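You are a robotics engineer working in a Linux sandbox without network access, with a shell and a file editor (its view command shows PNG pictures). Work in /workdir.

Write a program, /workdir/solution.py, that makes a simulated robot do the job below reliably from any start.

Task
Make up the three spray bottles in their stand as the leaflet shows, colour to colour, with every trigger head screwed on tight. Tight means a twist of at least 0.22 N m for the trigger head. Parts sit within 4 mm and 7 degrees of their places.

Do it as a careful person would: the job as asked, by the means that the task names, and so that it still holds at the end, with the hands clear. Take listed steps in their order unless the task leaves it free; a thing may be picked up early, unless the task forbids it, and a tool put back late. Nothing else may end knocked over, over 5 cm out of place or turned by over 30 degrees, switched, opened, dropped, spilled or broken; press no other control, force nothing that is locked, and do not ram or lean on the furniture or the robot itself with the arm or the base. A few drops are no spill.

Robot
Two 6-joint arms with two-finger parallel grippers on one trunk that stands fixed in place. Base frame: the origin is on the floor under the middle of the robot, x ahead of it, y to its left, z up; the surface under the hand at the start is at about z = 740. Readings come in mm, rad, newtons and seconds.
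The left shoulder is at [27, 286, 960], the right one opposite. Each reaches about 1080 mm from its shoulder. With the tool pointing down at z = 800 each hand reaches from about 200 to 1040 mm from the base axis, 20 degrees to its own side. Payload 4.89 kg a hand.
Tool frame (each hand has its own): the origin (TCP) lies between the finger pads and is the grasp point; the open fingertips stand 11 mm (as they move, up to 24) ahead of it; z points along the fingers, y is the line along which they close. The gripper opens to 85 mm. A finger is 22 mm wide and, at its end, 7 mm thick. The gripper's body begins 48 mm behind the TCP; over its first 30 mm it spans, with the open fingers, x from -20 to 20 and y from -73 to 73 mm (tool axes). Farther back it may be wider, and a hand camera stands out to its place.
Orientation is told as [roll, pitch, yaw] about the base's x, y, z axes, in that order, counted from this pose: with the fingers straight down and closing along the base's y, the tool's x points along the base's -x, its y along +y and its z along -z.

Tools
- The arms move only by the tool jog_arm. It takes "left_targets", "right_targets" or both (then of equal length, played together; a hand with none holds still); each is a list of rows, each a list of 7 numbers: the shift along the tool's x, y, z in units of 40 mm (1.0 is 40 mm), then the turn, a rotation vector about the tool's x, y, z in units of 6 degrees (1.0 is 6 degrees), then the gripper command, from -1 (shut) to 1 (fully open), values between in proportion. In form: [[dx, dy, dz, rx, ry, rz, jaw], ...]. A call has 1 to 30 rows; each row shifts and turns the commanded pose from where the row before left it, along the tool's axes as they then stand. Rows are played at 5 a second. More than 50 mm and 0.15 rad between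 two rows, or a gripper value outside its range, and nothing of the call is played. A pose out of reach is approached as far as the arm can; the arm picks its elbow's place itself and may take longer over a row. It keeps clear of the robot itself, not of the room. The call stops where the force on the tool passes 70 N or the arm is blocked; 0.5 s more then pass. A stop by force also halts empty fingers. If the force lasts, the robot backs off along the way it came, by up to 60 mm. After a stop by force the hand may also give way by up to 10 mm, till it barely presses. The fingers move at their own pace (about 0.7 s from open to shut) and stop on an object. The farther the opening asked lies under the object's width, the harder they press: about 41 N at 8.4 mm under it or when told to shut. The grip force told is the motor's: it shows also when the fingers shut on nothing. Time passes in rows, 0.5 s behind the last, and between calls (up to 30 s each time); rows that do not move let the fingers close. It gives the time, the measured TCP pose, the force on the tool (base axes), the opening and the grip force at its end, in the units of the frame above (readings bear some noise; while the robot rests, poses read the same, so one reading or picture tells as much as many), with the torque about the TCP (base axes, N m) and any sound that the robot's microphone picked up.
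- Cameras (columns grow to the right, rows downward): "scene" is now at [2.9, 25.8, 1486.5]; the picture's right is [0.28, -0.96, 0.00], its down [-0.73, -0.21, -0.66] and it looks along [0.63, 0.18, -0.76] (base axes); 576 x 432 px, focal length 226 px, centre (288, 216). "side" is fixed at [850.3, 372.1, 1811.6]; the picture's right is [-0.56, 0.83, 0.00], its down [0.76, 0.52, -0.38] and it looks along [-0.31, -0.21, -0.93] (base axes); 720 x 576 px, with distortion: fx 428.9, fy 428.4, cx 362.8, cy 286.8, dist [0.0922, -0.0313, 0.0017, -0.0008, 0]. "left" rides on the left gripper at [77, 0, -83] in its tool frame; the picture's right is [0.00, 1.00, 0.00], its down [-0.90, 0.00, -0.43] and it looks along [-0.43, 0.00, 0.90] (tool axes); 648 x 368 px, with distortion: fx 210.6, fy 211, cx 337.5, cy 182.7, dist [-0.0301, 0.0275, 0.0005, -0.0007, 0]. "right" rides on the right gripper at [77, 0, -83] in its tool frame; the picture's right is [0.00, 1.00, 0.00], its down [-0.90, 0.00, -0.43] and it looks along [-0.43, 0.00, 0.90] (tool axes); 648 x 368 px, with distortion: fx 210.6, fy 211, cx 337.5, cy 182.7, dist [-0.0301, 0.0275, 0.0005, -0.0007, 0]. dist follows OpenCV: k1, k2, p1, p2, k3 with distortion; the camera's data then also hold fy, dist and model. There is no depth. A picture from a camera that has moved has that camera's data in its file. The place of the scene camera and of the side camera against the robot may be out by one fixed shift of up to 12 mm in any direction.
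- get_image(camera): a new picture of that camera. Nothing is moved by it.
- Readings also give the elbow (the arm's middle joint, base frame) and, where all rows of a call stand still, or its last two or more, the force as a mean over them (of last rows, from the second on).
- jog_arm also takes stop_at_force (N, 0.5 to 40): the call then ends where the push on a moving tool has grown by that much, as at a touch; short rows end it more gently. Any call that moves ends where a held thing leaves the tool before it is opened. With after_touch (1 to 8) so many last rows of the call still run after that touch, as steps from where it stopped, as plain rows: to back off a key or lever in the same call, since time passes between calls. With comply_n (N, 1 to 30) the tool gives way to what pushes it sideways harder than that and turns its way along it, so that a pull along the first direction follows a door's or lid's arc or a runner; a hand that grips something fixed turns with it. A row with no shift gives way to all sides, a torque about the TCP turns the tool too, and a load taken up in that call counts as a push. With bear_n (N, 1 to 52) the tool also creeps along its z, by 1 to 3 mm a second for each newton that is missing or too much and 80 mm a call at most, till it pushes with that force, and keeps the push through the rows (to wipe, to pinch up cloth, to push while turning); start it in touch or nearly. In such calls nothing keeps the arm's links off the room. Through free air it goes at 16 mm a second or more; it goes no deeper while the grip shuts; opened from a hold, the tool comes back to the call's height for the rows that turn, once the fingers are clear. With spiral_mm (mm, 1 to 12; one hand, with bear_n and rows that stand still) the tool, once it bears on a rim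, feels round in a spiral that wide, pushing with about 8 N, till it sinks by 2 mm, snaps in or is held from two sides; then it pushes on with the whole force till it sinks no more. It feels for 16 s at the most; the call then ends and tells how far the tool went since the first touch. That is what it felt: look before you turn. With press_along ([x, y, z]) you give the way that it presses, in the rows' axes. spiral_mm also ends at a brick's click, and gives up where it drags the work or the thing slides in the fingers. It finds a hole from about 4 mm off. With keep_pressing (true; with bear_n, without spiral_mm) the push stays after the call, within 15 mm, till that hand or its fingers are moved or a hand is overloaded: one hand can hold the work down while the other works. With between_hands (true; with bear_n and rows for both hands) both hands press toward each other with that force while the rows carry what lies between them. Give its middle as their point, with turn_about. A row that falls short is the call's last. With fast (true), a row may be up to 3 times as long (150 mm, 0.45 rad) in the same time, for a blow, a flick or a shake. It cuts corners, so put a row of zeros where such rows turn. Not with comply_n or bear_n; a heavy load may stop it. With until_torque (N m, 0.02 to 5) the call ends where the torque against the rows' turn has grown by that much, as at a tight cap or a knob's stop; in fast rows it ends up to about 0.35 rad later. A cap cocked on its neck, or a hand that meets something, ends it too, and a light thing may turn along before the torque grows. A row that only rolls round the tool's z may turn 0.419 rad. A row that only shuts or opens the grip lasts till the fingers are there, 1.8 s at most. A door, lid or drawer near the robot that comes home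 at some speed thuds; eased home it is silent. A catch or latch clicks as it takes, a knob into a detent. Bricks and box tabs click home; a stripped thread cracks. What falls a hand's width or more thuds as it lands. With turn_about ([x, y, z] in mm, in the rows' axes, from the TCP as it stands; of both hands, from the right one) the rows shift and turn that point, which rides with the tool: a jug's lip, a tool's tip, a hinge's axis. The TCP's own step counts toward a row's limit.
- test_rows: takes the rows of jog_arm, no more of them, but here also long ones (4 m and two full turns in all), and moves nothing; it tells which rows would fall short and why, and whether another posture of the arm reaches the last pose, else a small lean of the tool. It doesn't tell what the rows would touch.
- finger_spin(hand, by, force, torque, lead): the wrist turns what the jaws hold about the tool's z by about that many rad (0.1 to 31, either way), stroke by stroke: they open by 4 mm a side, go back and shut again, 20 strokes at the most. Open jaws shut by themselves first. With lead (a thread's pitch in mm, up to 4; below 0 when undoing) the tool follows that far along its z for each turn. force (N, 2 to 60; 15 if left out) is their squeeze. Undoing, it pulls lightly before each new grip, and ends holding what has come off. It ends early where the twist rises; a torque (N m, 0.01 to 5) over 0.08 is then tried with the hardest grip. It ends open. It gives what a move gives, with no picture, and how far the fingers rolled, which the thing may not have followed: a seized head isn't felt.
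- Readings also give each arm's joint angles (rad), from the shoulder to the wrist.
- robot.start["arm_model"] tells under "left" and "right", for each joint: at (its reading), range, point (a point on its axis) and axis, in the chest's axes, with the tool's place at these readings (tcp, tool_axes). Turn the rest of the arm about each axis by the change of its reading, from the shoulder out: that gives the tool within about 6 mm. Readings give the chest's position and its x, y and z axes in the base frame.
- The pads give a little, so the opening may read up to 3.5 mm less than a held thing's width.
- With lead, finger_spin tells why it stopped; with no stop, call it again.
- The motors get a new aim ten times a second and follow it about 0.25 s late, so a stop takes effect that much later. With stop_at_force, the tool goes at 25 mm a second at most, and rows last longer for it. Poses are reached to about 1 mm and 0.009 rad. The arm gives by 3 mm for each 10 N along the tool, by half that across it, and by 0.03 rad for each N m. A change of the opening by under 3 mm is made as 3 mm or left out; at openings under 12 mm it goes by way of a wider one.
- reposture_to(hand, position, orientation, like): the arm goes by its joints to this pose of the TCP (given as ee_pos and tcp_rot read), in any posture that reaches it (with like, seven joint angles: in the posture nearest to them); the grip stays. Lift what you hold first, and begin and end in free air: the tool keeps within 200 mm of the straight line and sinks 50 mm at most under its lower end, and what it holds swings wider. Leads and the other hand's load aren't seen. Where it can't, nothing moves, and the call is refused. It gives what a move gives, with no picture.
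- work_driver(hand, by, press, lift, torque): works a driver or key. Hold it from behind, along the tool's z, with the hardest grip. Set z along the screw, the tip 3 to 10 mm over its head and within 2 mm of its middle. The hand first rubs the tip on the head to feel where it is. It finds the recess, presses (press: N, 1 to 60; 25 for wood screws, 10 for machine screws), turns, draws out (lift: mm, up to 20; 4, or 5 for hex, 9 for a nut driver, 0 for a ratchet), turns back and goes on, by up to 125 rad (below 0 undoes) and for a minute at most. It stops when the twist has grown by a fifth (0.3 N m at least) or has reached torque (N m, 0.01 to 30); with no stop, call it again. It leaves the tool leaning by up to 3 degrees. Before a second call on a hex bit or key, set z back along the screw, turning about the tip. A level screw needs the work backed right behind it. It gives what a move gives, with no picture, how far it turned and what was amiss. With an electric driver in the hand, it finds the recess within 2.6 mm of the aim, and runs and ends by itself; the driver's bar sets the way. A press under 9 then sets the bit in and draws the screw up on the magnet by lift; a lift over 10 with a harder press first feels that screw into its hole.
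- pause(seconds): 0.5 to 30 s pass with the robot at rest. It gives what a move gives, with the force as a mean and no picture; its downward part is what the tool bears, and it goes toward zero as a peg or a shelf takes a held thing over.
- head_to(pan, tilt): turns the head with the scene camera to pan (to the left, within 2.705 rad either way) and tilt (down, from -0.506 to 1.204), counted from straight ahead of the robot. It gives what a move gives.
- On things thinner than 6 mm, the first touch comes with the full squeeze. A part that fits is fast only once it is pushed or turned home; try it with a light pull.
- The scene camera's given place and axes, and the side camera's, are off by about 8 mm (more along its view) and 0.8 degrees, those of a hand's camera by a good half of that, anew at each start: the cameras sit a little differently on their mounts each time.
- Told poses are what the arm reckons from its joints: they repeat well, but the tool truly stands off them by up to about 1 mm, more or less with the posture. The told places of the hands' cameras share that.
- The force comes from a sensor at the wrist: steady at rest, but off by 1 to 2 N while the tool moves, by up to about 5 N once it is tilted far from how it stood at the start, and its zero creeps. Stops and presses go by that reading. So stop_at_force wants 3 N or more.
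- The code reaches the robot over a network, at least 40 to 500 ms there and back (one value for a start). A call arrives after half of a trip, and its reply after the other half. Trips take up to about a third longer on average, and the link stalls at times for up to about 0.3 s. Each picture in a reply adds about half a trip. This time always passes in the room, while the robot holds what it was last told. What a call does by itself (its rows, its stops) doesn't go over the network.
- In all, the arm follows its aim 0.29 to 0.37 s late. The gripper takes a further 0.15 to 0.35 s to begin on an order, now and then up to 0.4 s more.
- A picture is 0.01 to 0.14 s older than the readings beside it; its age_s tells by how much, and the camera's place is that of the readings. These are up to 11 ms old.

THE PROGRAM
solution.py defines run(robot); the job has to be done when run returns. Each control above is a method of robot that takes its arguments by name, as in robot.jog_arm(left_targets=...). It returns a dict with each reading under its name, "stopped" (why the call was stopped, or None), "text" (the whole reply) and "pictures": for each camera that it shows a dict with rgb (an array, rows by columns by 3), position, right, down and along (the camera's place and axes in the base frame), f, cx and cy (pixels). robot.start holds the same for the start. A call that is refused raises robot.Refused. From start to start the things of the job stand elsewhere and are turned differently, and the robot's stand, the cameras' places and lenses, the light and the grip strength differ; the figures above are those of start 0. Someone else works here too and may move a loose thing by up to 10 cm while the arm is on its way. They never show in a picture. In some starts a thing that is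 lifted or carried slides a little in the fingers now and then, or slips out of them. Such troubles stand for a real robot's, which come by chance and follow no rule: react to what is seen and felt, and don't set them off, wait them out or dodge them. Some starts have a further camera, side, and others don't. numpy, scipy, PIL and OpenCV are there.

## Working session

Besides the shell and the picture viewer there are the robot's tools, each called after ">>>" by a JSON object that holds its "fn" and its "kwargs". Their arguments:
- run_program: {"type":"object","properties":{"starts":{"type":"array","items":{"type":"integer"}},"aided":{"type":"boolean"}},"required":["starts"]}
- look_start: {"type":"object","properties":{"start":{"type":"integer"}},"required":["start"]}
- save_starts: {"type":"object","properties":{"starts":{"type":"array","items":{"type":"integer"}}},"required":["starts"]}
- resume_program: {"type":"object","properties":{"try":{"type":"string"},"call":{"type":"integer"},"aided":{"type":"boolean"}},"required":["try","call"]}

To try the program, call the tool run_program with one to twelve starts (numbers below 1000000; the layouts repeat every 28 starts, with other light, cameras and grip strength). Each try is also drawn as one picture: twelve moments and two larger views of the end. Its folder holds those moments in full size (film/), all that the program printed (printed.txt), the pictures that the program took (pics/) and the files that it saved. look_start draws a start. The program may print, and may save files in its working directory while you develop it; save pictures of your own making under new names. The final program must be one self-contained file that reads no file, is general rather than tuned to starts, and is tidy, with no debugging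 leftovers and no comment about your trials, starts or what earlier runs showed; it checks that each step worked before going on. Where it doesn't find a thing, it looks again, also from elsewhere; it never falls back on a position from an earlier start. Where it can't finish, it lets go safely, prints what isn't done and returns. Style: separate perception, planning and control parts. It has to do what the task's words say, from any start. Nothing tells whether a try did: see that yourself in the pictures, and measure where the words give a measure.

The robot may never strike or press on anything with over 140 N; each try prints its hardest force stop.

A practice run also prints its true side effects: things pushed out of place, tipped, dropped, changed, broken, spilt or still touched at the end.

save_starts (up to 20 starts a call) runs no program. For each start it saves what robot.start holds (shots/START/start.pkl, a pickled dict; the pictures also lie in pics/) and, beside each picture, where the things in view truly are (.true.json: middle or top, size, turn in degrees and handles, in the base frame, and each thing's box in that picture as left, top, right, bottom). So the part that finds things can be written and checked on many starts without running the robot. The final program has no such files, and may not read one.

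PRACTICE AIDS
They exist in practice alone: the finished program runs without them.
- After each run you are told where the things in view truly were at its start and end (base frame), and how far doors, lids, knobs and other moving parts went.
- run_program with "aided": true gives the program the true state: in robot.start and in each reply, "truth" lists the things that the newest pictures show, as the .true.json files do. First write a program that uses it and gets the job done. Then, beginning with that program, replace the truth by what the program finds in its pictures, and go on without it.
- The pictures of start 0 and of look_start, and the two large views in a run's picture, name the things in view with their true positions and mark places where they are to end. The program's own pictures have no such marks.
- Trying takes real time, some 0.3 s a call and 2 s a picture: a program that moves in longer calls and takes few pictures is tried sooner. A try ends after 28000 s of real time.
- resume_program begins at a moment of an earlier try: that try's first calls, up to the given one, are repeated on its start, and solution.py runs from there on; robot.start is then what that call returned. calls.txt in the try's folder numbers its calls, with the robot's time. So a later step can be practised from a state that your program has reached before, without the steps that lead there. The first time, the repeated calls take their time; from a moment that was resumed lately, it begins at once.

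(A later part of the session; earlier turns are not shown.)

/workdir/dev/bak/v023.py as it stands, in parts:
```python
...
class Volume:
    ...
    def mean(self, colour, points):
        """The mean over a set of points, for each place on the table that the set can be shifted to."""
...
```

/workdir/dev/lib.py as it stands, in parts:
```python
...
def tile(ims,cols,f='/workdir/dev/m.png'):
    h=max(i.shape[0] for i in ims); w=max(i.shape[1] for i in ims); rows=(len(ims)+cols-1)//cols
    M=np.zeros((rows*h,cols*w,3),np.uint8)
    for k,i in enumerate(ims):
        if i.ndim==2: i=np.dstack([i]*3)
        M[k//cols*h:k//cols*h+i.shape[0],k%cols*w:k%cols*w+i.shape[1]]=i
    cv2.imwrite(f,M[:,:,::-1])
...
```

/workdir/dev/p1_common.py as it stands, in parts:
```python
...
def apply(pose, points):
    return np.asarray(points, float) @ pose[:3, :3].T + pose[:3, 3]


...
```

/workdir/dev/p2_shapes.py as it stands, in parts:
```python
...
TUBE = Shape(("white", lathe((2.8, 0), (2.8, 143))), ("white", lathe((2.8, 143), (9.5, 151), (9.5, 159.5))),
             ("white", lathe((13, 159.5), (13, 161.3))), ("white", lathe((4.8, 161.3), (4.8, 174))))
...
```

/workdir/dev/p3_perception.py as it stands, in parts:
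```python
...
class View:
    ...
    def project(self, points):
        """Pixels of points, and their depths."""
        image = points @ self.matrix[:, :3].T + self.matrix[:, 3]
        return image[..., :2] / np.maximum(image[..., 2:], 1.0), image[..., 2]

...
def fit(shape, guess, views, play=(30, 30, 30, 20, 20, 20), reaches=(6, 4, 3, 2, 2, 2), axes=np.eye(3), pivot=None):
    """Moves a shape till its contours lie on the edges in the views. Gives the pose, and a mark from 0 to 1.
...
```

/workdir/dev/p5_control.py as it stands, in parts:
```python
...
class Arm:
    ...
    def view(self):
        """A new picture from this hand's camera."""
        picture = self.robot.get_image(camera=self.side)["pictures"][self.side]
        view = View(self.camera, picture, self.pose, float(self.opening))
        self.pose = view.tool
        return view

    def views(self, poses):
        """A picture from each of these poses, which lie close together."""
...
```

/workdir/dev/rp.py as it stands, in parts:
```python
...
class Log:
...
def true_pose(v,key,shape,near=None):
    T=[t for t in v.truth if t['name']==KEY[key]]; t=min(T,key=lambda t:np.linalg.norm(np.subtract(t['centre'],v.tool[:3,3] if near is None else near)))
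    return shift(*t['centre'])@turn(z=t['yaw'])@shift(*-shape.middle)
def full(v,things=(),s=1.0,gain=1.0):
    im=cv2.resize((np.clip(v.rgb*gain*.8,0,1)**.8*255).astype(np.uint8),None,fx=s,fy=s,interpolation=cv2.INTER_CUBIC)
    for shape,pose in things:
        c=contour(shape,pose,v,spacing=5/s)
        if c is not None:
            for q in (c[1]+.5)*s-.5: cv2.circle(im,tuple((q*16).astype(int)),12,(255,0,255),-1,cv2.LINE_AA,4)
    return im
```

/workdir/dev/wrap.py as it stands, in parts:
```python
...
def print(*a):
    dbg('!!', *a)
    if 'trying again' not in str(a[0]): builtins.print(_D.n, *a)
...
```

>>> {"fn": "run_program", "kwargs": {"starts": [71,72,73,74], "aided": true}}

```text
start 71: the program ran to its end; ended at 1527 s after 1013 calls; force stops 0; side effects: none; picture: runs/037_start71/film.png
truly, at the start (base frame, mm): bottle stand middle [461.0, 180.0, 763.0], turned 21.0 degrees; washroom refill bottle middle [485.0, 555.0, 834.0], turned -90.0 degrees; warning collar middle [359.0, 488.0, 753.0], turned -56.0 degrees; dip tube middle [377.0, -143.0, 835.0], turned -94.0 degrees; glass refill bottle middle [596.0, 425.0, 834.0], turned 37.0 degrees; warning collar middle [636.0, 653.0, 745.0], turned -11.0 degrees; dip tube middle [472.0, -149.0, 835.0], turned -94.0 degrees; counter refill bottle middle [449.0, 348.0, 826.0], turned -140.0 degrees; warning collar middle [685.0, 516.0, 745.0], turned -125.0 degrees; dip tube middle [567.0, -155.0, 835.0], turned -94.0 degrees; trigger head middle [644.0, -98.0, 762.0], turned -25.0 degrees; trigger head middle [283.0, -162.0, 760.0], turned -125.0 degrees; trigger head middle [479.0, -43.0, 782.0], turned 176.0 degrees; spray leaflet middle [777.0, 241.0, 873.0],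 turned -98.0 degrees; cistern block box middle [610.0, -285.0, 781.0], turned -86.0 degrees; cistern block box middle [700.0, -280.0, 781.0], turned -96.0 degrees
truly, at the end (base frame, mm): bottle stand middle [461.0, 180.0, 763.0], turned 21.0 degrees; washroom refill bottle middle [353.0, 137.0, 839.0], turned -159.0 degrees; warning collar middle [353.0, 138.0, 899.0], turned -117.0 degrees; dip tube middle [354.0, 138.0, 854.0], turned -76.0 degrees; glass refill bottle middle [460.0, 179.0, 839.0], turned 21.0 degrees; warning collar middle [568.0, 220.0, 899.0], turned -54.0 degrees; dip tube middle [460.0, 180.0, 854.0], turned -70.0 degrees; counter refill bottle middle [568.0, 221.0, 839.0], turned -159.0 degrees; warning collar middle [460.0, 179.0, 899.0], turned -159.0 degrees; dip tube middle [567.0, 220.0, 854.0], turned -66.0 degrees; trigger head middle [359.0, 122.0, 940.0], turned 21.0 degrees; trigger head middle [466.0, 164.0, 940.0], turned 21.0 degrees; trigger head middle [574.0, 206.0, 940.0], turned 22.0 degrees; small floor cleaner bottle middle [666.0, 840.0, 829.0], turned -100.0 degrees; small toilet cleaner bottle middle [666.0, 751.0, 829.0], turned 78.0 degrees; cistern block box middle [560.0, -875.0, 781.0], turned -87.0 degrees
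truly, parts that move: yellow display tray left front ear turns from 90 (shut) to 0 (open) degrees: 0 at the start, 0 to 0 on the way, 0 at the end; yellow display tray left inner wall turns from 90 (shut) to 0 (open) degrees: 0 at the start, 0 to 0 on the way, 0 at the end; yellow display tray right front ear turns from 90 (shut) to 0 (open) degrees: 0 at the start, 0 to 0 on the way, 0 at the end
1013 All three bottles are made up.
calls 1013 robot s 1526 real s 2320

start 72: the program ran to its end; ended at 1503 s after 992 calls; force stops 0; side effects: none; picture: runs/037_start72/film.png
truly, at the start (base frame, mm): bottle stand middle [550.0, 102.0, 763.0], turned -89.0 degrees; washroom refill bottle middle [535.0, 455.0, 834.0], turned -90.0 degrees; warning collar middle [456.0, 280.0, 745.0], turned -69.0 degrees; dip tube middle [396.0, -247.0, 835.0], turned -93.0 degrees; glass refill bottle middle [379.0, 237.0, 826.0], turned -62.0 degrees; warning collar middle [596.0, 555.0, 745.0], turned -130.0 degrees; dip tube middle [491.0, -251.0, 835.0], turned -93.0 degrees; counter refill bottle middle [659.0, 271.0, 826.0], turned 107.0 degrees; warning collar middle [690.0, 407.0, 752.0], turned 102.0 degrees; dip tube middle [586.0, -256.0, 835.0], turned -93.0 degrees; trigger head middle [342.0, -329.0, 757.0], turned -102.0 degrees; trigger head middle [531.0, -305.0, 762.0], turned -93.0 degrees; trigger head middle [496.0, -145.0, 782.0], turned 177.0 degrees; cistern block box middle [660.0, -385.0, 781.0], turned -86.0 degrees; trigger board middle [494.0, -192.0, 764.0], turned -93.0 degrees; spray leaflet middle [837.0, 83.0, 873.0], turned -81.0 degrees
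truly, at the end (base frame, mm): bottle stand middle [550.0, 102.0, 763.0], turned -89.0 degrees; washroom refill bottle middle [548.0, 217.0, 839.0], turned -88.0 degrees; warning collar middle [548.0, 217.0, 899.0], turned -74.0 degrees; dip tube middle [547.0, 217.0, 854.0], turned -46.0 degrees; glass refill bottle middle [550.0, 103.0, 839.0], turned -88.0 degrees; warning collar middle [550.0, 104.0, 899.0], turned -170.0 degrees; dip tube middle [552.0, -12.0, 854.0], turned -77.0 degrees; counter refill bottle middle [551.0, -12.0, 839.0], turned 91.0 degrees; warning collar middle [552.0, -12.0, 899.0], turned 61.0 degrees; dip tube middle [586.0, -256.0, 835.0], turned -93.0 degrees; trigger head middle [342.0, -329.0, 757.0], turned -102.0 degrees; trigger head middle [531.0, -305.0, 762.0], turned -93.0 degrees; trigger head middle [496.0, -145.0, 782.0], turned 177.0 degrees; bleach ticket middle [586.0, 722.0, 771.0], turned -90.0 degrees; bathroom cleaner ticket middle [586.0, 818.0, 771.0], turned -90.0 degrees
truly, parts that move: yellow display tray left inner wall turns from 90 (shut) to 0 (open) degrees: 0 at the start, 0 to 0 on the way, 0 at the end; yellow display tray front wall turns from 90 (shut) to 0 (open) degrees: 0 at the start, 0 to 0 on the way, 0 at the end; yellow display tray left front ear turns from 90 (shut) to 0 (open) degrees: 0 at the start, 0 to 0 on the way, 0 at the end
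990 Giving up: the tubes could not all be fitted
992 Not done: red head, blue head, green head, tube
calls 992 robot s 1503 real s 1950

start 73: the program ran to its end; ended at 1606 s after 914 calls; force stops 0; side effects: none; picture: runs/037_start73/film.png
truly, at the start (base frame, mm): bottle stand middle [536.0, 177.0, 763.0], turned -91.0 degrees; washroom refill bottle middle [515.0, 524.0, 834.0], turned -91.0 degrees; warning collar middle [355.0, 294.0, 745.0], turned 172.0 degrees; dip tube middle [408.0, -181.0, 835.0], turned -91.0 degrees; glass refill bottle middle [752.0, 479.0, 762.0], turned 84.0 degrees; warning collar middle [391.0, 209.0, 745.0], turned -132.0 degrees; dip tube middle [503.0, -183.0, 835.0], turned -91.0 degrees; counter refill bottle middle [366.0, 399.0, 834.0], turned -160.0 degrees; warning collar middle [472.0, 635.0, 745.0], turned -112.0 degrees; dip tube middle [598.0, -185.0, 835.0], turned -91.0 degrees; trigger head middle [621.0, 17.0, 757.0], turned 25.0 degrees; trigger head middle [413.0, -72.0, 782.0], turned -45.0 degrees; trigger head middle [506.0, -76.0, 782.0], turned 179.0 degrees; cistern block box middle [660.0, -285.0, 781.0], turned -86.0 degrees; cistern block box middle [750.0, -280.0, 781.0], turned -96.0 degrees; yellow display tray left inner wall middle [705.0, -380.0, 741.0], turned to 0.0 degrees (shut 90.0, open 0.0)
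truly, at the end (base frame, mm): bottle stand middle [536.0, 177.0, 763.0], turned -91.0 degrees; washroom refill bottle middle [538.0, 292.0, 839.0], turned -91.0 degrees; warning collar middle [536.0, 178.0, 899.0], turned 154.0 degrees; dip tube middle [533.0, 61.0, 854.0], turned -78.0 degrees; glass refill bottle middle [536.0, 177.0, 839.0], turned -92.0 degrees; warning collar middle [534.0, 60.0, 899.0], turned -161.0 degrees; dip tube middle [536.0, 177.0, 854.0], turned -67.0 degrees; counter refill bottle middle [534.0, 61.0, 839.0], turned 89.0 degrees; warning collar middle [538.0, 293.0, 899.0], turned -156.0 degrees; dip tube middle [538.0, 291.0, 854.0], turned -45.0 degrees; trigger head middle [522.0, 292.0, 940.0], turned -92.0 degrees; trigger head middle [520.0, 177.0, 940.0], turned -91.0 degrees; trigger head middle [517.0, 61.0, 940.0], turned -91.0 degrees; bleach ticket middle [586.0, 822.0, 771.0], turned -90.0 degrees
truly, parts that move: yellow display tray left inner wall turns from 90 (shut) to 0 (open) degrees: 0 at the start, 0 to 0 on the way, 0 at the end; yellow display tray left front ear turns from 90 (shut) to 0 (open) degrees: 0 at the start, 0 to 0 on the way, 0 at the end
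914 All three bottles are made up.
calls 914 robot s 1606 real s 2410

start 74: the program ran to its end; ended at 754 s after 434 calls; force stops 0; side effects: none; picture: runs/037_start74/film.png
truly, at the start (base frame, mm): bottle stand middle [484.0, 121.0, 763.0], turned -97.0 degrees; washroom refill bottle middle [435.0, 455.0, 834.0], turned -90.0 degrees; warning collar middle [263.0, 558.0, 745.0], turned -47.0 degrees; dip tube middle [325.0, -249.0, 835.0], turned -91.0 degrees; glass refill bottle middle [300.0, 242.0, 826.0], turned 144.0 degrees; warning collar middle [273.0, 469.0, 751.0], turned -81.0 degrees; dip tube middle [420.0, -250.0, 835.0], turned -91.0 degrees; counter refill bottle middle [277.0, 137.0, 826.0], turned 51.0 degrees; warning collar middle [303.0, 386.0, 753.0], turned 23.0 degrees; dip tube middle [515.0, -251.0, 835.0], turned -91.0 degrees; trigger head middle [400.0, -326.0, 760.0], turned -31.0 degrees; trigger head middle [318.0, -98.0, 764.0], turned -22.0 degrees; trigger head middle [466.0, -202.0, 765.0], turned -180.0 degrees; cistern block box middle [560.0, -385.0, 781.0], turned -86.0 degrees; spray leaflet middle [758.0, 118.0, 873.0], turned -83.0 degrees; cistern block box middle [650.0, -380.0, 781.0], turned -96.0 degrees
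truly, at the end (base frame, mm): bottle stand middle [484.0, 121.0, 763.0], turned -97.0 degrees; washroom refill bottle middle [499.0, 234.0, 839.0], turned -98.0 degrees; warning collar middle [486.0, 121.0, 899.0], turned -127.0 degrees; dip tube middle [325.0, -249.0, 835.0], turned -91.0 degrees; glass refill bottle middle [485.0, 121.0, 839.0], turned 82.0 degrees; warning collar middle [525.0, 10.0, 754.0], turned -129.0 degrees; dip tube middle [420.0, -250.0, 835.0], turned -91.0 degrees; counter refill bottle middle [469.0, 7.0, 839.0], turned 83.0 degrees; warning collar middle [500.0, 234.0, 899.0], turned 5.0 degrees; dip tube middle [515.0, -251.0, 835.0], turned -91.0 degrees; trigger head middle [400.0, -326.0, 760.0], turned -31.0 degrees; trigger head middle [318.0, -98.0, 764.0], turned -22.0 degrees; trigger head middle [466.0, -202.0, 765.0], turned -180.0 degrees; small floor cleaner bottle middle [616.0, 740.0, 829.0], turned -100.0 degrees; toilet cleaner ticket middle [534.0, 722.0, 771.0], turned -90.0 degrees; small bathroom cleaner bottle middle [616.0, 828.0, 829.0], turned 96.0 degrees
truly, parts that move: yellow display tray left inner wall turns from 90 (shut) to 0 (open) degrees: 0 at the start, 0 to 0 on the way, 0 at the end; yellow display tray front wall turns from 90 (shut) to 0 (open) degrees: 0 at the start, 0 to 0 on the way, 0 at the end; yellow display tray right front ear turns from 90 (shut) to 0 (open) degrees: 0 at the start, 0 to 0 on the way, 0 at the end
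432 Giving up: the collars could not all be fitted
434 Not done: red head, blue head, green head, collar, tube, tube, tube
calls 434 robot s 754 real s 937
```

```bash
cd /workdir; for s in 71 72 73 74; do echo == $s; grep "INJECT\|!!\|close stand\|FIND" runs/037_start$s/dbg.txt | cut -c1-150 | head -32; done
```

```text
== 71
148 178 INJECT stand [-80. -14.   0.] -9 room 100 red bottle
161 192 close stand False 0.16 0.43 (15 fits) [380.9 166.4 763.1] y12 t0 err [-80.1 -13.6   0.1] (y21 t0)
168 201 close stand False 0.09 0.28 (15 fits) [380.9 166.4 763.1] y12 t0 err [-80.1 -13.6   0.1] (y21 t0)
175 208 close stand False 0.06 0.27 (16 fits) [380.9 166.4 763.1] y12 t0 err [-80.1 -13.6   0.1] (y21 t0)
175 208 !! red bottle: the stand can't be made out; trying again
217 268 close stand False 0.15 0.47 (15 fits) [380.9 166.4 763.1] y12 t0 err [-80.1 -13.6   0.1] (y21 t0)
225 275 close stand False 0.12 0.32 (13 fits) [380.9 166.4 763.1] y12 t0 err [-80.1 -13.6   0.1] (y21 t0)
233 284 close stand True 0.06 0.92 (15 fits) [459.8 179.5 762.7] y21 t0 err [-1.2 -0.5 -0.3] (y21 t0)
297 371 INJECT stand [-54.  41.   0.] 1 room 112 green bottle
310 380 close stand True 0.10 0.72 (15 fits) [461.  178.4 764. ] y21 t0 err [ 0.  -1.6  1. ] (y21 t0)
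329 402 !! green bottle: it isn't plainly on its seat; trying again
329 402 FIND green bottle [567. 221. 926.]
490 648 !! collar: it has been moved; trying again
677 957 INJECT stand [-62.  28.   0.] -10 room 129 green head
690 972 close stand False 0.02 0.12 (9 fits) [398.  208.  764.1] y12 t0 err [-63.   28.    1.1] (y21 t0)
706 990 close stand True 0.01 0.64 (15 fits) [460.  181.7 764.2] y21 t0 err [-1.   1.7  1.2] (y21 t0)
1013 1526 !! All three bottles are made up.
== 72
167 212 !! blue bottle: it isn't where it was; trying again
167 212 FIND blue bottle [378. 237. 826.]
252 352 INJECT stand [ 49. -17.   0.] -5 room 63 green bottle
264 366 close stand True 0.09 0.75 (11 fits) [550.1 102.3 762.8] y-89 t0 err [ 0.1  0.3 -0.2] (y-89 t0)
295 432 INJECT stand [ 67. -43.   0.] 3 room 63 collar
308 444 close stand True 0.03 0.66 (10 fits) [550.2 102.3 762.9] y-89 t0 err [ 0.2  0.3 -0.1] (y-89 t0)
384 573 FIND tube [520. 150. 740.]
514 749 !! tube: it isn't where it was; trying again
514 749 FIND tube [ 585. -256.  835.]
572 838 !! tube: it isn't where it was; trying again
572 838 FIND tube [ 584. -255.  837.]
685 1034 INJECT stand [-54.   2.   0.] 8 room 36 tube
698 1048 close stand True 0.23 0.69 (9 fits) [549.3 102.2 762.7] y-89 t0 err [-0.7  0.2 -0.3] (y-89 t0)
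728 1100 !! tube: it isn't where it was; trying again
728 1100 FIND tube [ 586. -256.  835.]
764 1158 !! tube: it isn't where it was; trying again
764 1158 FIND tube [ 585. -255.  835.]
800 1215 !! tube: it isn't where it was; trying again
800 1215 FIND tube [ 583. -253.  836.]
849 1286 !! tube: it isn't where it was; trying again
849 1286 FIND tube [ 578. -260.  831.]
911 1380 !! tube: it isn't where it was; trying again
911 1380 FIND tube [ 585. -255.  835.]
946 1436 !! tube: it isn't where it was; trying again
946 1436 FIND tube [ 586. -257.  835.]
967 1465 !! tube: it isn't where it was; trying again
967 1465 FIND tube [ 585. -257.  835.]
990 1495 !! tube: it isn't where it was; trying again
990 1495 !! Giving up: the tubes could not all be fitted
992 1503 !! Not done: red head, blue head, green head, tube
== 73
272 429 INJECT stand [-35.  63.   0.] 5 room 50 blue bottle
286 441 close stand False 0.01 0.44 (12 fits) [501.  239.8 762.6] y-86 t0 err [-35.   62.8  -0.4] (y-91 t0)
293 447 close stand True 0.02 0.68 (10 fits) [535.4 177.1 762.8] y-91 t0 err [-0.6  0.1 -0.2] (y-91 t0)
422 699 INJECT stand [-81.  13.   0.] -8 room 66 tube
435 713 close stand True 0.03 0.69 (11 fits) [536.8 176.9 763.5] y-91 t0 err [ 0.8 -0.1  0.5] (y-91 t0)
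792 1373 INJECT stand [-71.  19.   0.] -4 room 54 red head
805 1389 close stand True 0.08 0.69 (9 fits) [537.3 176.7 763.8] y-91 t0 err [ 1.3 -0.3  0.8] (y-91 t0)
914 1606 !! All three bottles are made up.
== 74
146 240 INJECT stand [45. 16.  0.] -4 room 59 red bottle
158 254 close stand True 0.14 0.84 (10 fits) [484.  121.4 762.7] y-97 t0 err [-0.   0.4 -0.3] (y-97 t0)
323 580 INJECT stand [60. -0.  0.] 1 room 56 collar
342 608 !! collar: it isn't plainly on its seat; trying again
342 608 FIND collar [531.   7. 904.]
371 643 !! collar: no room to take it; trying again
378 653 !! collar: no room to take it; trying again
385 663 !! collar: no room to take it; trying again
392 672 !! collar: no room to take it; trying again
399 684 !! collar: no room to take it; trying again
407 696 !! collar: no room to take it; trying again
414 709 !! collar: no room to take it; trying again
422 723 !! collar: no room to take it; trying again
432 745 !! collar: no room to take it; trying again
432 745 !! Giving up: the collars could not all be fitted
434 754 !! Not done: red head, blue head, green head, collar, tube, tube, tube
```

```bash
cd /workdir; awk '$1>=100 && $1<=200' runs/037_start72/dbg.txt | grep -v "twist\|still\|stopped in row" | cut -c1-165 | head -20; echo ...; awk '$1>=380 && $1<=800' runs/037_start72/dbg.txt | grep -v "twist\|still\|stopped in row\|take_in" | cut -c1-165; echo; awk '$1>=300 && $1<=380' runs/037_start74/dbg.txt | grep -v "twist\|still\|stopped in row" | cut -c1-165; cat dev/rp.py dev/ck.py
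```

```text
106 94 take_in missing ['stand', 'red bottle', 'blue bottle', 'green bottle', 'red head', 'blue head', 'green head', 'collar', 'collar', 'collar', 'tube', 'tube', 't
113 132 marks ['red', 'blue', 'green'] 1.5
123 147 marks ['red', 'blue', 'green'] 5.5
123 147 stand {'red': -115.0, 'blue': 0.0, 'green': 115.0} [549.3 102.2 762.8] y-89 t0 err [-0.7  0.2 -0.2] (y-89 t0)
123 147 CK red bottle
134 162 close red bottle True 0.86 0.86 [534.6 455.3 831.1] y90 t0 err [-0.4  0.3 -2.9] (y-90 t0)
135 162 PICK red bottle left g0 L0 cost 0.2 -> stand 
152 186  held 0.68 0.70 (19 fits) d [ 0.1  0.  -0.1] [-0.   0.2  0. ] [547.4 217.7 905.7] y91 t0 err [-0.6 -0.3 -1.3] (y-88 t0)
152 186  seat stand True 0.84 [549.4 102.3 762.6] y-89 t0 err [-0.6  0.3 -0.4] (y-89 t0)
154 194  put o 24.3 rel target [-0.5  0.5 -0.7]
157 196  sits True 0.64 [547.9 217.3 838.8] y91 t0 err [-0.1  0.3 -0.2] (y-88 t0)
157 196 CK blue bottle
167 212 close blue bottle False 0.39 0.40 (49 fits) [377.7 237.3 826. ] y118 t0 err [-1.3  0.3  0. ] (y-62 t0)
167 212 !! blue bottle: it isn't where it was; trying again
167 212 FIND blue bottle [378. 237. 826.]
174 218 take_in missing ['blue bottle', 'tube'] 28848
185 235 take_in missing ['blue bottle', 'tube'] 29815
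193 247 CK blue bottle
...
381 570  put o 42.4 rel target [ 0.3 -0.1 -1.5]
384 573  sits True 0.60 [547.4 216.5 898. ] y-14 t0 err [-0.6 -0.5 -1. ] (y-74 t0)
384 573 FIND tube [520. 150. 740.]
393 579  sits False 0.06 [550.  103.4 852.8] y94 t0 err [ 59.  354.4  17.8] (y-93 t0)
507 730 CK tube
514 749 close tube False 0.12 0.20 (51 fits) [ 585.2 -256.5  835.4] y0 t0 err [-0.8 -0.5  0.4] (y-93 t0)
514 749 !! tube: it isn't where it was; trying again
514 749 FIND tube [ 585. -256.  835.]
564 819 CK tube
572 838 close tube False 0.12 0.27 (50 fits) [ 584.4 -254.9  836.5] y-0 t0 err [-1.6  1.1  1.5] (y-93 t0)
572 838 !! tube: it isn't where it was; trying again
572 838 FIND tube [ 584. -255.  837.]
627 920 CK tube
634 940 close tube True 0.62 [ 489.7 -251.6  833.6] y-0 t1 err [-1.3 -0.6 -1.4] (y-93 t0)
635 940 PICK tube left g0 L0 cost 0.5 -> green bottle 
651 968  seat green bottle True 0.65 [551.4 -12.  838.3] y91 t0 err [ 0.4 -0.  -0.7] (y91 t0)
659 976  frame 0.55 [ 0.3 -0.3 -0.2] sight [ 0.47  0.82 -0.33] y [0.49 0.87 0.  ]
659 976  held 0.16 0.32 (22 fits) d [-0.1  0.  -2.5] [ 0.1 -1.8  0. ] [ 553.9  -13.3 1027.1] y16 t2 err [ 1.9 -1.3  0.1] (y-77 t1)
662 993  put o 9.7 rel target [ 0.6 -0.2  0.2]
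665 995  sits True 0.67 [551.3 -12.  852.6] y16 t0 err [-0.7  0.  -1.4] (y-77 t0)
665 995 CK tube
673 1010 close tube True 0.63 [ 394.4 -246.8  833.9] y0 t0 err [-1.6  0.2 -1.1] (y-93 t0)
674 1010 PICK tube left g0 L0 cost 0.6 -> red bottle 
685 1034 INJECT stand [-54.   2.   0.] 8 room 36 tube
691 1042  seat red bottle False 0.01 [478.  217.3 838. ] y99 t0 err [-70.    0.3  -1. ] (y-88 t0)
698 1048 close stand True 0.23 0.69 (9 fits) [549.3 102.2 762.7] y-89 t0 err [-0.7  0.2 -0.3] (y-89 t0)
704 1056  seat red bottle True 0.62 [547.1 217.4 837.9] y91 t0 err [-0.9  0.4 -1.1] (y-88 t0)
712 1065  frame 0.49 [ 0.9 -0.5 -0.2] sight [ 0.47  0.81 -0.34] y [0.48 0.88 0.  ]
712 1065  held 0.23 0.25 (22 fits) d [-0. -0. -0.] [ 0.  -0.1 -0. ] [ 547.2  215.6 1024.7] y47 t0 err [ 1.2 -0.4 -2.3] (y-46 t0)
716 1084  put o 9.7 rel target [-0.8 -0.8 -1.1]
719 1087  sits True 0.68 [547.1 217.4 852.2] y46 t0 err [ 0.1  0.4 -1.8] (y-46 t0)
719 1087 CK tube
728 1100 close tube False 0.14 0.28 (51 fits) [ 585.6 -255.8  834.7] y0 t0 err [-0.4  0.2 -0.3] (y-93 t0)
728 1100 !! tube: it isn't where it was; trying again
728 1100 FIND tube [ 586. -256.  835.]
757 1148 CK tube
764 1158 close tube False 0.11 0.27 (51 fits) [ 585.2 -254.6  834.9] y0 t0 err [-0.8  1.4 -0.1] (y-93 t0)
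764 1158 !! tube: it isn't where it was; trying again
764 1158 FIND tube [ 585. -255.  835.]
792 1205 CK tube
800 1215 close tube False 0.14 0.27 (51 fits) [ 583.4 -253.   835.8] y0 t0 err [-2.6  3.   0.8] (y-93 t0)
800 1215 !! tube: it isn't where it was; trying again
800 1215 FIND tube [ 583. -253.  836.]

302 543  sits True 0.55 [485.1 122.3 898. ] y-83 t0 err [-0.9  1.3 -1. ] (y-127 t0)
302 543 CK collar
310 555 close collar True 0.86 [272.1 469.3 751.3] y1 t15 err [-0.9  0.3  0.3] (y-81 t14)
311 555 PICK collar left g0 L60 cost 2.0 -> green bottle 
323 580 INJECT stand [60. -0.  0.] 1 room 56 collar
329 589  held 0.49 0.72 (11 fits) d [-1.7  0.3 -0.1] [-0.1 -1.1 -0.1] [530.8   7.9 946.9] y8 t1 err [-0.2  0.9 -1.1] (y-70 t1)
329 589  seat green bottle True  [530.8   6.5 838.4] y83 t0 err [61.8 -0.5 -0.6] (y83 t0)
331 596  put o 42.9 rel target [ 0.5 -0.5 -3. ]
332 598   jog l 1 {} [537.6, 13.8, 913.2] yaw 52.4 F [-1.3, 0.9, 1.4] Tz 0.24 o 58.9  thud
334 600  sits False 0.00 [530.8   6.5 898.4] y8 t0 err [  44.8 -114.5   -0.6] (y-127 t0)
342 608  sits False 0.09 [530.8   6.5 898.4] y8 t0 err [  44.8 -114.5   -0.6] (y-127 t0)
342 608 !! collar: it isn't plainly on its seat; trying again
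342 608 FIND collar [531.   7. 904.]
349 614  sits False 0.09 [530.8   6.5 898.4] y83 t0 err [  44.8 -114.5   -0.6] (y-127 t0)
357 622 take_in missing ['collar'] 41888
364 634 CK collar
371 643 close collar True 0.79 0.76 [525.2  10.3 755. ] y175 t151 err [0.2 0.3 1. ] (y-129 t152)
371 643 !! collar: no room to take it; trying again
371 643 CK collar
378 653 close collar True 0.77 0.45 [525.1  10.1 754.9] y179 t151 err [0.1 0.1 0.9] (y-129 t152)
378 653 !! collar: no room to take it; trying again
378 653 CK collar
from lib import *
class Log:
    def __init__(s,run):
        s.dir=glob.glob(f'/workdir/runs/{run}*')[0]; s.log=pickle.load(open(s.dir+'/log.pkl','rb')); s.start=s.log[0][2]
        s.calls=[e for e in s.log[1:] if not isinstance(e[2],str)]
        files=sorted((f for f in glob.glob(s.dir+'/pics/*.png') if not os.path.basename(f).startswith('000_')),key=lambda f:int(os.path.basename(f).split('_')[0]))
        s.pics=[n+1 for n,e in enumerate(s.calls) if e[0]=='get_image']; s.files={}; d=s.dir; s.notes=[e[1] for e in s.log if e[2]=='note'] if 0 else [e[1] for e in s.log if isinstance(e[2],str) and e[2]=='note']
        def mapped(d):
            fs=sorted((f for f in glob.glob(d+'/pics/*.png') if not os.path.basename(f).startswith('000_')),key=lambda f:int(os.path.basename(f).split('_')[0]))
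            ns=[int(l.split()[0]) for l in open(d+'/calls.txt') if 'get_image' in l]; m=dict(zip(ns[::-1],fs[::-1]))
            return {**mapped('/workdir/runs/'+open(d+'/base.txt').read()),**m} if os.path.exists(d+'/base.txt') else m
        s.files=mapped(s.dir)
        s.cams={k:Camera(s.start['pictures'][k]) for k in ('left','right')}; f=s.dir+'/cal.pkl'
        if os.path.exists(f):
            for k,x in pickle.load(open(f,'rb')).items(): s.cams[k].correction,s.cams[k].gain,s.cams[k].mount=x
        else:
            for k,c in s.cams.items():
                N=[n for n in s.pics if s.calls[n-1][1]['camera']==k][:3*len(SURVEY[k])]; c.calibrate([s.view(n) for i,n in enumerate(N) if i%3<2])
            pickle.dump({k:(c.correction,c.gain,c.mount) for k,c in s.cams.items()},open(f,'wb'))
    def view(s,n):
        n=max(k for k in s.pics if k<=n); name,kw,r=s.calls[n-1]; side=kw['camera']; p=dict(r['pictures'][side]); p['rgb']=cv2.imread(s.files[n])[:,:,::-1].copy()
        q=next(e[2] for e in s.calls[n-1::-1] if side+'_ee_pos' in e[2])
        v=View(s.cams[side],p,tool_pose(q[side+'_ee_pos'],*np.degrees(q[side+'_tcp_rot'])[::-1]),q[side+'_opening']); v.truth=r.get('truth') or []; v.n=n; return v
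    def views(s,a,b): return [s.view(n) for n in s.pics if a<=n<=b]
KEY = {'stand': 'bottle stand', 'collar': 'warning collar', 'tube': 'dip tube', 'head': 'trigger head', 'red': 'washroom refill bottle', 'blue': 'glass refill bottle', 'green': 'counter refill bottle'}
def true_pose(v,key,shape,near=None):
    T=[t for t in v.truth if t['name']==KEY[key]]; t=min(T,key=lambda t:np.linalg.norm(np.subtract(t['centre'],v.tool[:3,3] if near is None else near)))
    return shift(*t['centre'])@turn(z=t['yaw'])@shift(*-shape.middle)
def full(v,things=(),s=1.0,gain=1.0):
    im=cv2.resize((np.clip(v.rgb*gain*.8,0,1)**.8*255).astype(np.uint8),None,fx=s,fy=s,interpolation=cv2.INTER_CUBIC)
    for shape,pose in things:
        c=contour(shape,pose,v,spacing=5/s)
        if c is not None:
            for q in (c[1]+.5)*s-.5: cv2.circle(im,tuple((q*16).astype(int)),12,(255,0,255),-1,cv2.LINE_AA,4)
    return im
from rp import *
class FakeRobot:
    def __init__(s,start): s.start=start; s.Refused=RuntimeError
def job_at(run,n):
    L=Log(run); j=Job(FakeRobot(L.start)); sc=j.scene
    parts,c,sc.spots,cams,j.planner.shunned,j.pockets,*_,w=pickle.load(open(f'{L.dir}/ck_{n}.pkl','rb')); sc.clutter=c.astype(float)
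    for p,q in zip(sc.parts,parts): vars(p).update(q); p.seat=None if p.seat is None else sc.parts[p.seat]
    now=next(e[2] for e in L.calls[n-1::-1] if 'left_ee_pos' in e[2])
    for k,a in j.arms.items(): a.camera.correction,a.camera.gain,a.camera.mount,a.asked=cams[k]; a.note(now)
    j.working=j.arms.get(w); return j,L
def md(m):
    if m is None: return 'NONE'
    return '%s g%d L%d c%.1f%s%s'%(m.arm.side[0],GRIPS[m.part.kind].index(m.grip),180-tilt_of(m.grasp),m.cost,' ->%s'%m.target[:2,3].round().astype(int) if not m.seat else '',' SLIDE' if len(m.lift)>1 else '')
def why(j,arm,start,goal,spheres,carried=None):
    P=j.planner; obstacles,K=P.space.obstacles(carried),arm.kinematics; lowest=min(start[2,3],goal[2,3])
    print('start',start[:3,3],K.solve(start),'goal',goal[:3,3],K.solve(goal))
    for height in lowest+np.array([0,80,170,280,400]):
        keys=[K.solve(start)[0],P.raised(K,start,height),P.raised(K,goal,height),K.solve(goal)[0]]
        seg=[np.linspace(a,b,int((np.abs(b-a)/(1,1,1,2,2,4)).max()/0.012)+2) for a,b in zip(keys,keys[1:])]; joints=np.vstack(seg)
        poses=K.forward(joints)[0]; room=P.space.room(obstacles,arm,joints,spheres)[0]
        way=np.r_[0,np.cumsum(np.linalg.norm(np.diff(poses[:,:3,3],axis=0),axis=1))][:,None]
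        wanted=np.minimum(np.minimum(room[0]+0.2*way,room[-1]+0.2*(way[-1]-way)),29); m=room-np.minimum(wanted,4)+2.5; i,k=np.unravel_index(m.argmin(),m.shape)
        print(' h %.0f'%height,[len(s) for s in seg],'worst %.1f at %d'%(m.min(),i),poses[i,:3,3],'sphere',spheres[k] if k<len(spheres) else 'wrist%d'%(k-len(spheres)),'room %.1f'%room[i,k])
```

View /workdir/runs/037_start72/film.png

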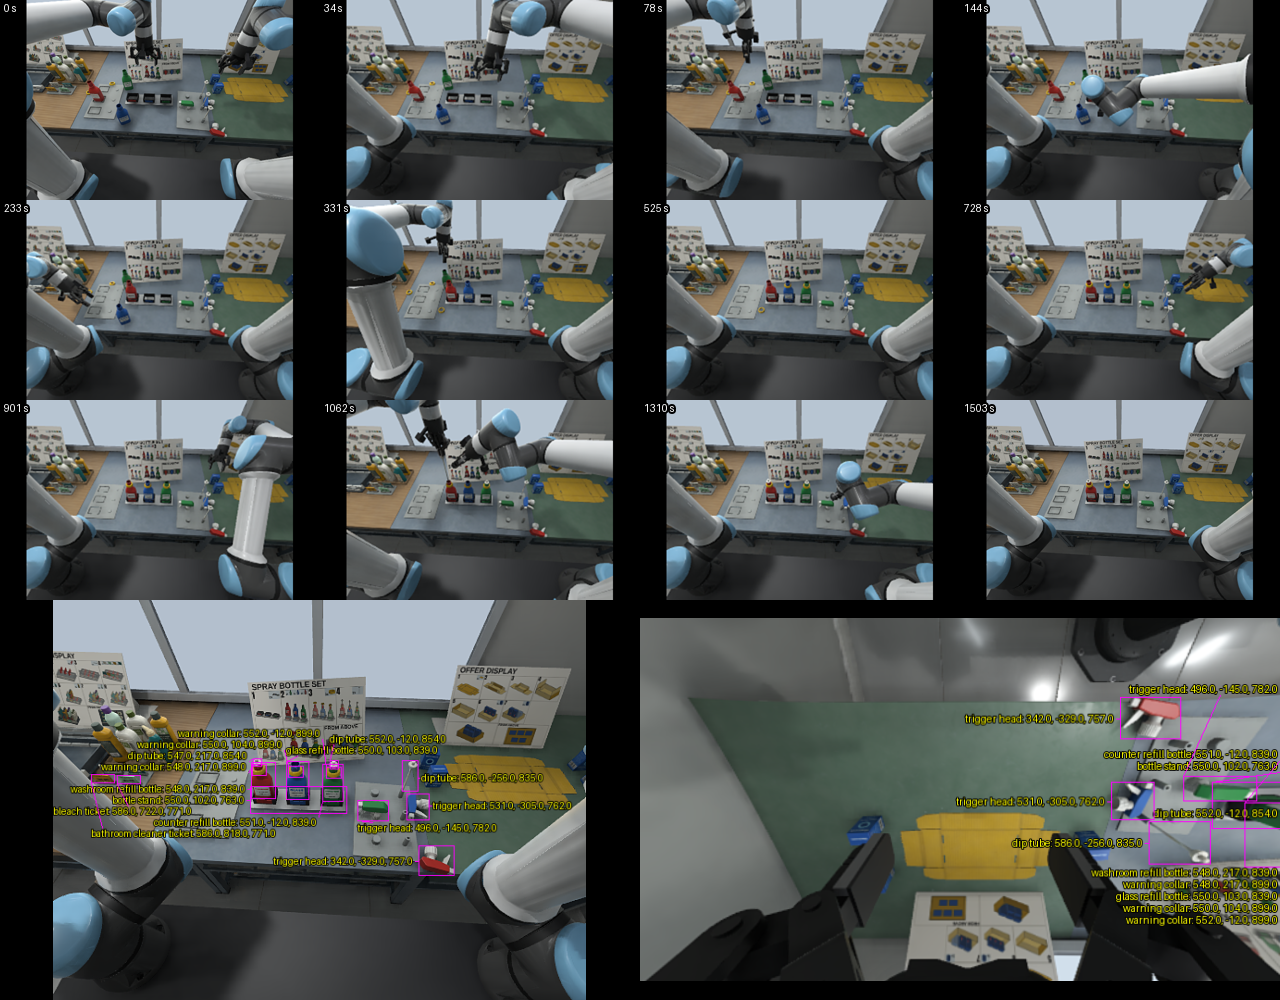

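```bash
cd /workdir/dev; cat lib.py; cat > q4.py <<'E'
from ck import *
L=Log('037_start72')
ims=[]
for n in (514,728,634):
    v=L.views(n-6,n)[0]
    pose=true_pose(v,'tube',TUBE,(586,-256,835) if n!=634 else (490,-251,835))
    c=v.project(apply(pose,(0,0,130)))[0]
    for things in ((),[(TUBE,pose)]):
        im=full(v,things,3); x,y=(c*3).astype(int); im=cv2.copyMakeBorder(im,250,250,250,250,0); ims.append(im[y:y+500,x+50:x+450])
    print(n,v.eye, fit(TUBE,pose,L.views(n-6,n),(10,10,3,.4,.4,1))[1], v.camera.gain)
tile(ims,3) if 0 else cv2.imwrite('m.png',np.vstack([np.hstack(ims[::2]),np.hstack(ims[1::2])])[:,:,::-1])
E
OMP_NUM_THREADS=1 python q4.py
```

```text
import pickle,glob,os,sys,time,json
_d=os.path.dirname(os.path.abspath(__file__))
for _f in sorted(glob.glob(_d+'/p[0-9]_*.py')): exec(compile(open(_f).read(),_f,'exec'))
np.set_printoptions(suppress=True,linewidth=200,precision=2)
def tool_of(p):
    T=np.eye(4)
    if 'tool' in p: T[:3,3],T[:3,:3]=p['tool']; return T
    C=np.eye(4); C[:3,:3]=Rotation.from_matrix(np.column_stack([p['right'],p['down'],p['along']])).as_matrix(); C[:3,3]=p['position']
    a=unit(np.array([-0.4304,0,0.9026])); M=np.eye(4); M[:3,:3]=np.column_stack([[0,1,0],np.cross(a,[0,1,0]),a]); M[:3,3]=76.87,0,-82.87
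    return C@inverse(M)
def load(run,keep=lambda p:True,cal=lambda p:p['tag'] in('cal','cal0','cal1'),redo=False):
    S=pickle.load(open(f'/workdir/runs/{run}/shots.pkl','rb')); cams={}; V=[]
    for p in S:
        c=cams.setdefault(p['cam'],None) or Camera(p); cams[p['cam']]=c
        v=View(c,p,tool_of(p),p.get('opening',85)); v.tag=p['tag']; v.p=p; V.append(v)
    f=f'/workdir/runs/{run}/cal.pkl'
    if os.path.exists(f) and not redo:
        for k,(a,b) in pickle.load(open(f,'rb')).items(): cams[k].correction,cams[k].gain=a,b; cams[k].mount=np.mean([inverse(v.tool)@v.told for v in V if v.camera is cams[k]],axis=0)
    else:
        for k,c in cams.items(): c.calibrate([v for v in V if v.camera is c and cal(v.p)])
        pickle.dump({k:(c.correction,c.gain) for k,c in cams.items()},open(f,'wb'))
    for v in V: v.settle()
    return [v for v in V if keep(v.p)]
def truth(V):
    T=[]
    for v in V:
        for t in v.p.get('truth') or []:
            if 'centre' in t and not any(t['name']==u['name'] and np.linalg.norm(np.subtract(t['centre'],u['centre']))<8 for u in T): T.append(t)
    return T
def tile(ims,cols,f='/workdir/dev/m.png'):
    h=max(i.shape[0] for i in ims); w=max(i.shape[1] for i in ims); rows=(len(ims)+cols-1)//cols
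    M=np.zeros((rows*h,cols*w,3),np.uint8)
    for k,i in enumerate(ims):
        if i.ndim==2: i=np.dstack([i]*3)
        M[k//cols*h:k//cols*h+i.shape[0],k%cols*w:k%cols*w+i.shape[1]]=i
    cv2.imwrite(f,M[:,:,::-1])
RUNS=sorted(os.path.basename(r) for r in glob.glob('/workdir/runs/012_*'))
def crop(v,things,centre,half,s=4,gain=1.0):
    px=v.project(np.array(centre,float))[0]; o=np.round(px-half).astype(int)
    M=np.array([[s,0,-s*(o[0]-.5)-.5],[0,s,-s*(o[1]-.5)-.5]],float)
    im=cv2.warpAffine((np.clip(v.rgb*gain*.8,0,1)**.8*255).astype(np.uint8),M,(int(2*half*s),)*2,flags=cv2.INTER_CUBIC)
    for shape,pose in things:
        c=contour(shape,pose,v,spacing=8/s)
        if c is None: continue
        for q in c[1]@M[:,:2].T+M[:,2]: cv2.circle(im,tuple((q*16).astype(int)),12,(255,0,255),-1,cv2.LINE_AA,4)
    return im
def show(shape,pose,V,n=5,size=300,gain=1.0,fill=1.15):
    c=apply(pose,shape.middle); out=[]
    for v in nearest_views(V,c,n) if n else V:
        half=max(10,int(shape.radius*fill*210/v.project(c)[1])); out.append(crop(v,[(shape,pose)],c,half,size/2/half,gain))
    return out
def pz(shape,pose): return '%s yaw %.1f tilt %.1f'%(apply(pose,shape.middle).round(1),yaw_of(pose),tilt_of(pose))
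514 [ 585.53 -260.8  1131.81] 0.11847794893694312 [0. 0. 0.]
728 [ 581.68 -259.26 1130.01] 0.12360674395612295 [0. 0. 0.]
634 [ 483.23 -256.14 1126.72] 0.6235088114462249 [0.01 0.01 0.01]
```

View /workdir/dev/m.png

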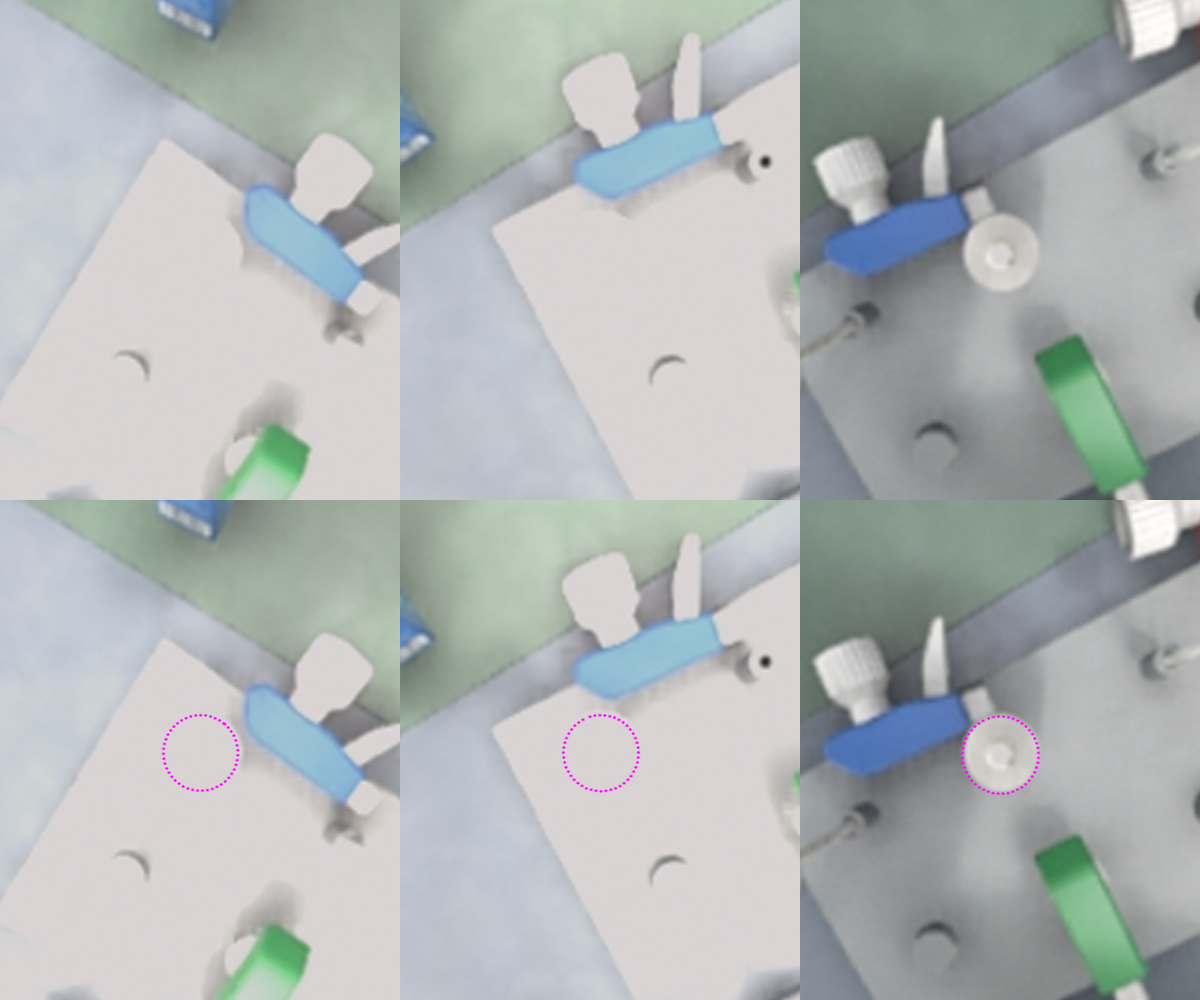

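```bash
cd /workdir; ls; ls shots | wc -l; cat > dev/q5.py <<'E'
import glob,cv2,numpy as np,re,os
rows={}
for d in sorted(glob.glob('/workdir/runs/*_start*'))+sorted(glob.glob('/workdir/shots/*')):
    s=int(re.findall(r'\d+',d)[-1])
    if s in rows: continue
    r=[]
    for c in('left','right'):
        f=d+f'/pics/000_{c}.png'
        if not os.path.exists(f): break
        im=cv2.imread(f)[:200]
        r+= [(im.min(2)>=245).mean(),np.percentile(im.mean(2),90)]
    else: rows[s]=r
print(len(rows))
for s,r in sorted(rows.items(),key=lambda e:-max(e[1][0],e[1][2]))[:16]: print(s,np.round(r,3))
a=np.array(list(rows.values())); print(np.percentile(a[:,[1,3]],[0,5,25,50,75,95,100]))
E
python dev/q5.py
```

```text
dev
pics
runs
shots
solution.py
start0
28
72
72 [  0.    166.      0.279 255.   ]
24 [4.30000e-02 2.13333e+02 3.00000e-03 1.83333e+02]
52 [3.40000e-02 1.92333e+02 1.00000e-02 1.86333e+02]
58 [2.90000e-02 1.79333e+02 6.00000e-03 1.76000e+02]
13 [2.80000e-02 1.80000e+02 1.00000e-03 1.64333e+02]
69 [2.50000e-02 1.89000e+02 4.00000e-03 1.95667e+02]
63 [1.90000e-02 1.68333e+02 0.00000e+00 1.47667e+02]
9 [1.80000e-02 2.40333e+02 0.00000e+00 1.47667e+02]
26 [1.10e-02 1.50e+02 0.00e+00 1.44e+02]
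68 [1.00000e-02 1.80667e+02 7.00000e-03 1.82000e+02]
48 [1.00e-03 1.64e+02 8.00e-03 1.84e+02]
54 [1.00000e-03 1.61667e+02 6.00000e-03 1.78000e+02]
46 [6.00000e-03 1.60000e+02 1.00000e-03 1.52333e+02]
39 [1.00e-03 1.82e+02 5.00e-03 1.88e+02]
6 [4.00000e-03 1.79000e+02 1.00000e-03 1.54333e+02]
0 [0.00000e+00 1.59667e+02 4.00000e-03 1.68333e+02]
[121.33333333 127.68333333 141.33333333 153.5        166.08333333
 188.85       255.        ]
```

>>> {"fn": "save_starts", "kwargs": {"starts": [1000,1001,1002,1003,1004,1005,1006,1007,1008,1009,1010,1011,1012,1013,1014,1015,1016,1017,1018,1019]}}

```text
shots/1000: start.pkl, pics/000_scene.true.json, pics/000_right.true.json, pics/000_left.true.json, pics/000_side.true.json
shots/1001: start.pkl, pics/000_scene.true.json, pics/000_right.true.json, pics/000_left.true.json, pics/000_side.true.json
shots/1002: start.pkl, pics/000_scene.true.json, pics/000_right.true.json, pics/000_left.true.json, pics/000_side.true.json
shots/1003: start.pkl, pics/000_scene.true.json, pics/000_right.true.json, pics/000_left.true.json, pics/000_side.true.json
shots/1004: start.pkl, pics/000_scene.true.json, pics/000_right.true.json, pics/000_left.true.json, pics/000_side.true.json
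shots/1005: start.pkl, pics/000_scene.true.json, pics/000_right.true.json, pics/000_left.true.json, pics/000_side.true.json
shots/1006: start.pkl, pics/000_scene.true.json, pics/000_right.true.json, pics/000_left.true.json, pics/000_side.true.json
shots/1007: start.pkl, pics/000_scene.true.json, pics/000_right.true.json, pics/000_left.true.json, pics/000_side.true.json
shots/1008: start.pkl, pics/000_scene.true.json, pics/000_right.true.json, pics/000_left.true.json, pics/000_side.true.json
shots/1009: start.pkl, pics/000_scene.true.json, pics/000_right.true.json, pics/000_left.true.json, pics/000_side.true.json
shots/1010: start.pkl, pics/000_scene.true.json, pics/000_right.true.json, pics/000_left.true.json, pics/000_side.true.json
shots/1011: start.pkl, pics/000_scene.true.json, pics/000_right.true.json, pics/000_left.true.json, pics/000_side.true.json
shots/1012: start.pkl, pics/000_scene.true.json, pics/000_right.true.json, pics/000_left.true.json, pics/000_side.true.json
shots/1013: start.pkl, pics/000_scene.true.json, pics/000_right.true.json, pics/000_left.true.json, pics/000_side.true.json
shots/1014: start.pkl, pics/000_scene.true.json, pics/000_right.true.json, pics/000_left.true.json, pics/000_side.true.json
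shots/1015: start.pkl, pics/000_scene.true.json, pics/000_right.true.json, pics/000_left.true.json, pics/000_side.true.json
shots/1016: start.pkl, pics/000_scene.true.json, pics/000_right.true.json, pics/000_left.true.json, pics/000_side.true.json
shots/1017: start.pkl, pics/000_scene.true.json, pics/000_right.true.json, pics/000_left.true.json, pics/000_side.true.json
shots/1018: start.pkl, pics/000_scene.true.json, pics/000_right.true.json, pics/000_left.true.json, pics/000_side.true.json
shots/1019: start.pkl, pics/000_scene.true.json, pics/000_right.true.json, pics/000_left.true.json, pics/000_side.true.json
```

```bash
cd /workdir; cat > dev/q6.py <<'E'
from ck import *
L=Log('037_start72')
for k,c in L.cams.items(): print(k,1/c.gain)
ims=[]
N=[n for n in L.pics if L.calls[n-1][1]['camera']=='right'][:21:3]
for n in N[:4]+[728,564]: ims.append(L.view(n).raw)
tile(ims,2)
v=L.view(728); print(v.raw.reshape(-1,3).max(0), np.percentile(v.raw.reshape(-1,3),[50,80,90,99],axis=0))
E
cd dev; OMP_NUM_THREADS=1 python q6.py
```

```text
left [185.45 191.52 190.05]
right [249.49 257.45 256.74]
[255 255 255] [[198. 219. 182.]
 [255. 255. 255.]
 [255. 255. 255.]
 [255. 255. 255.]]
```

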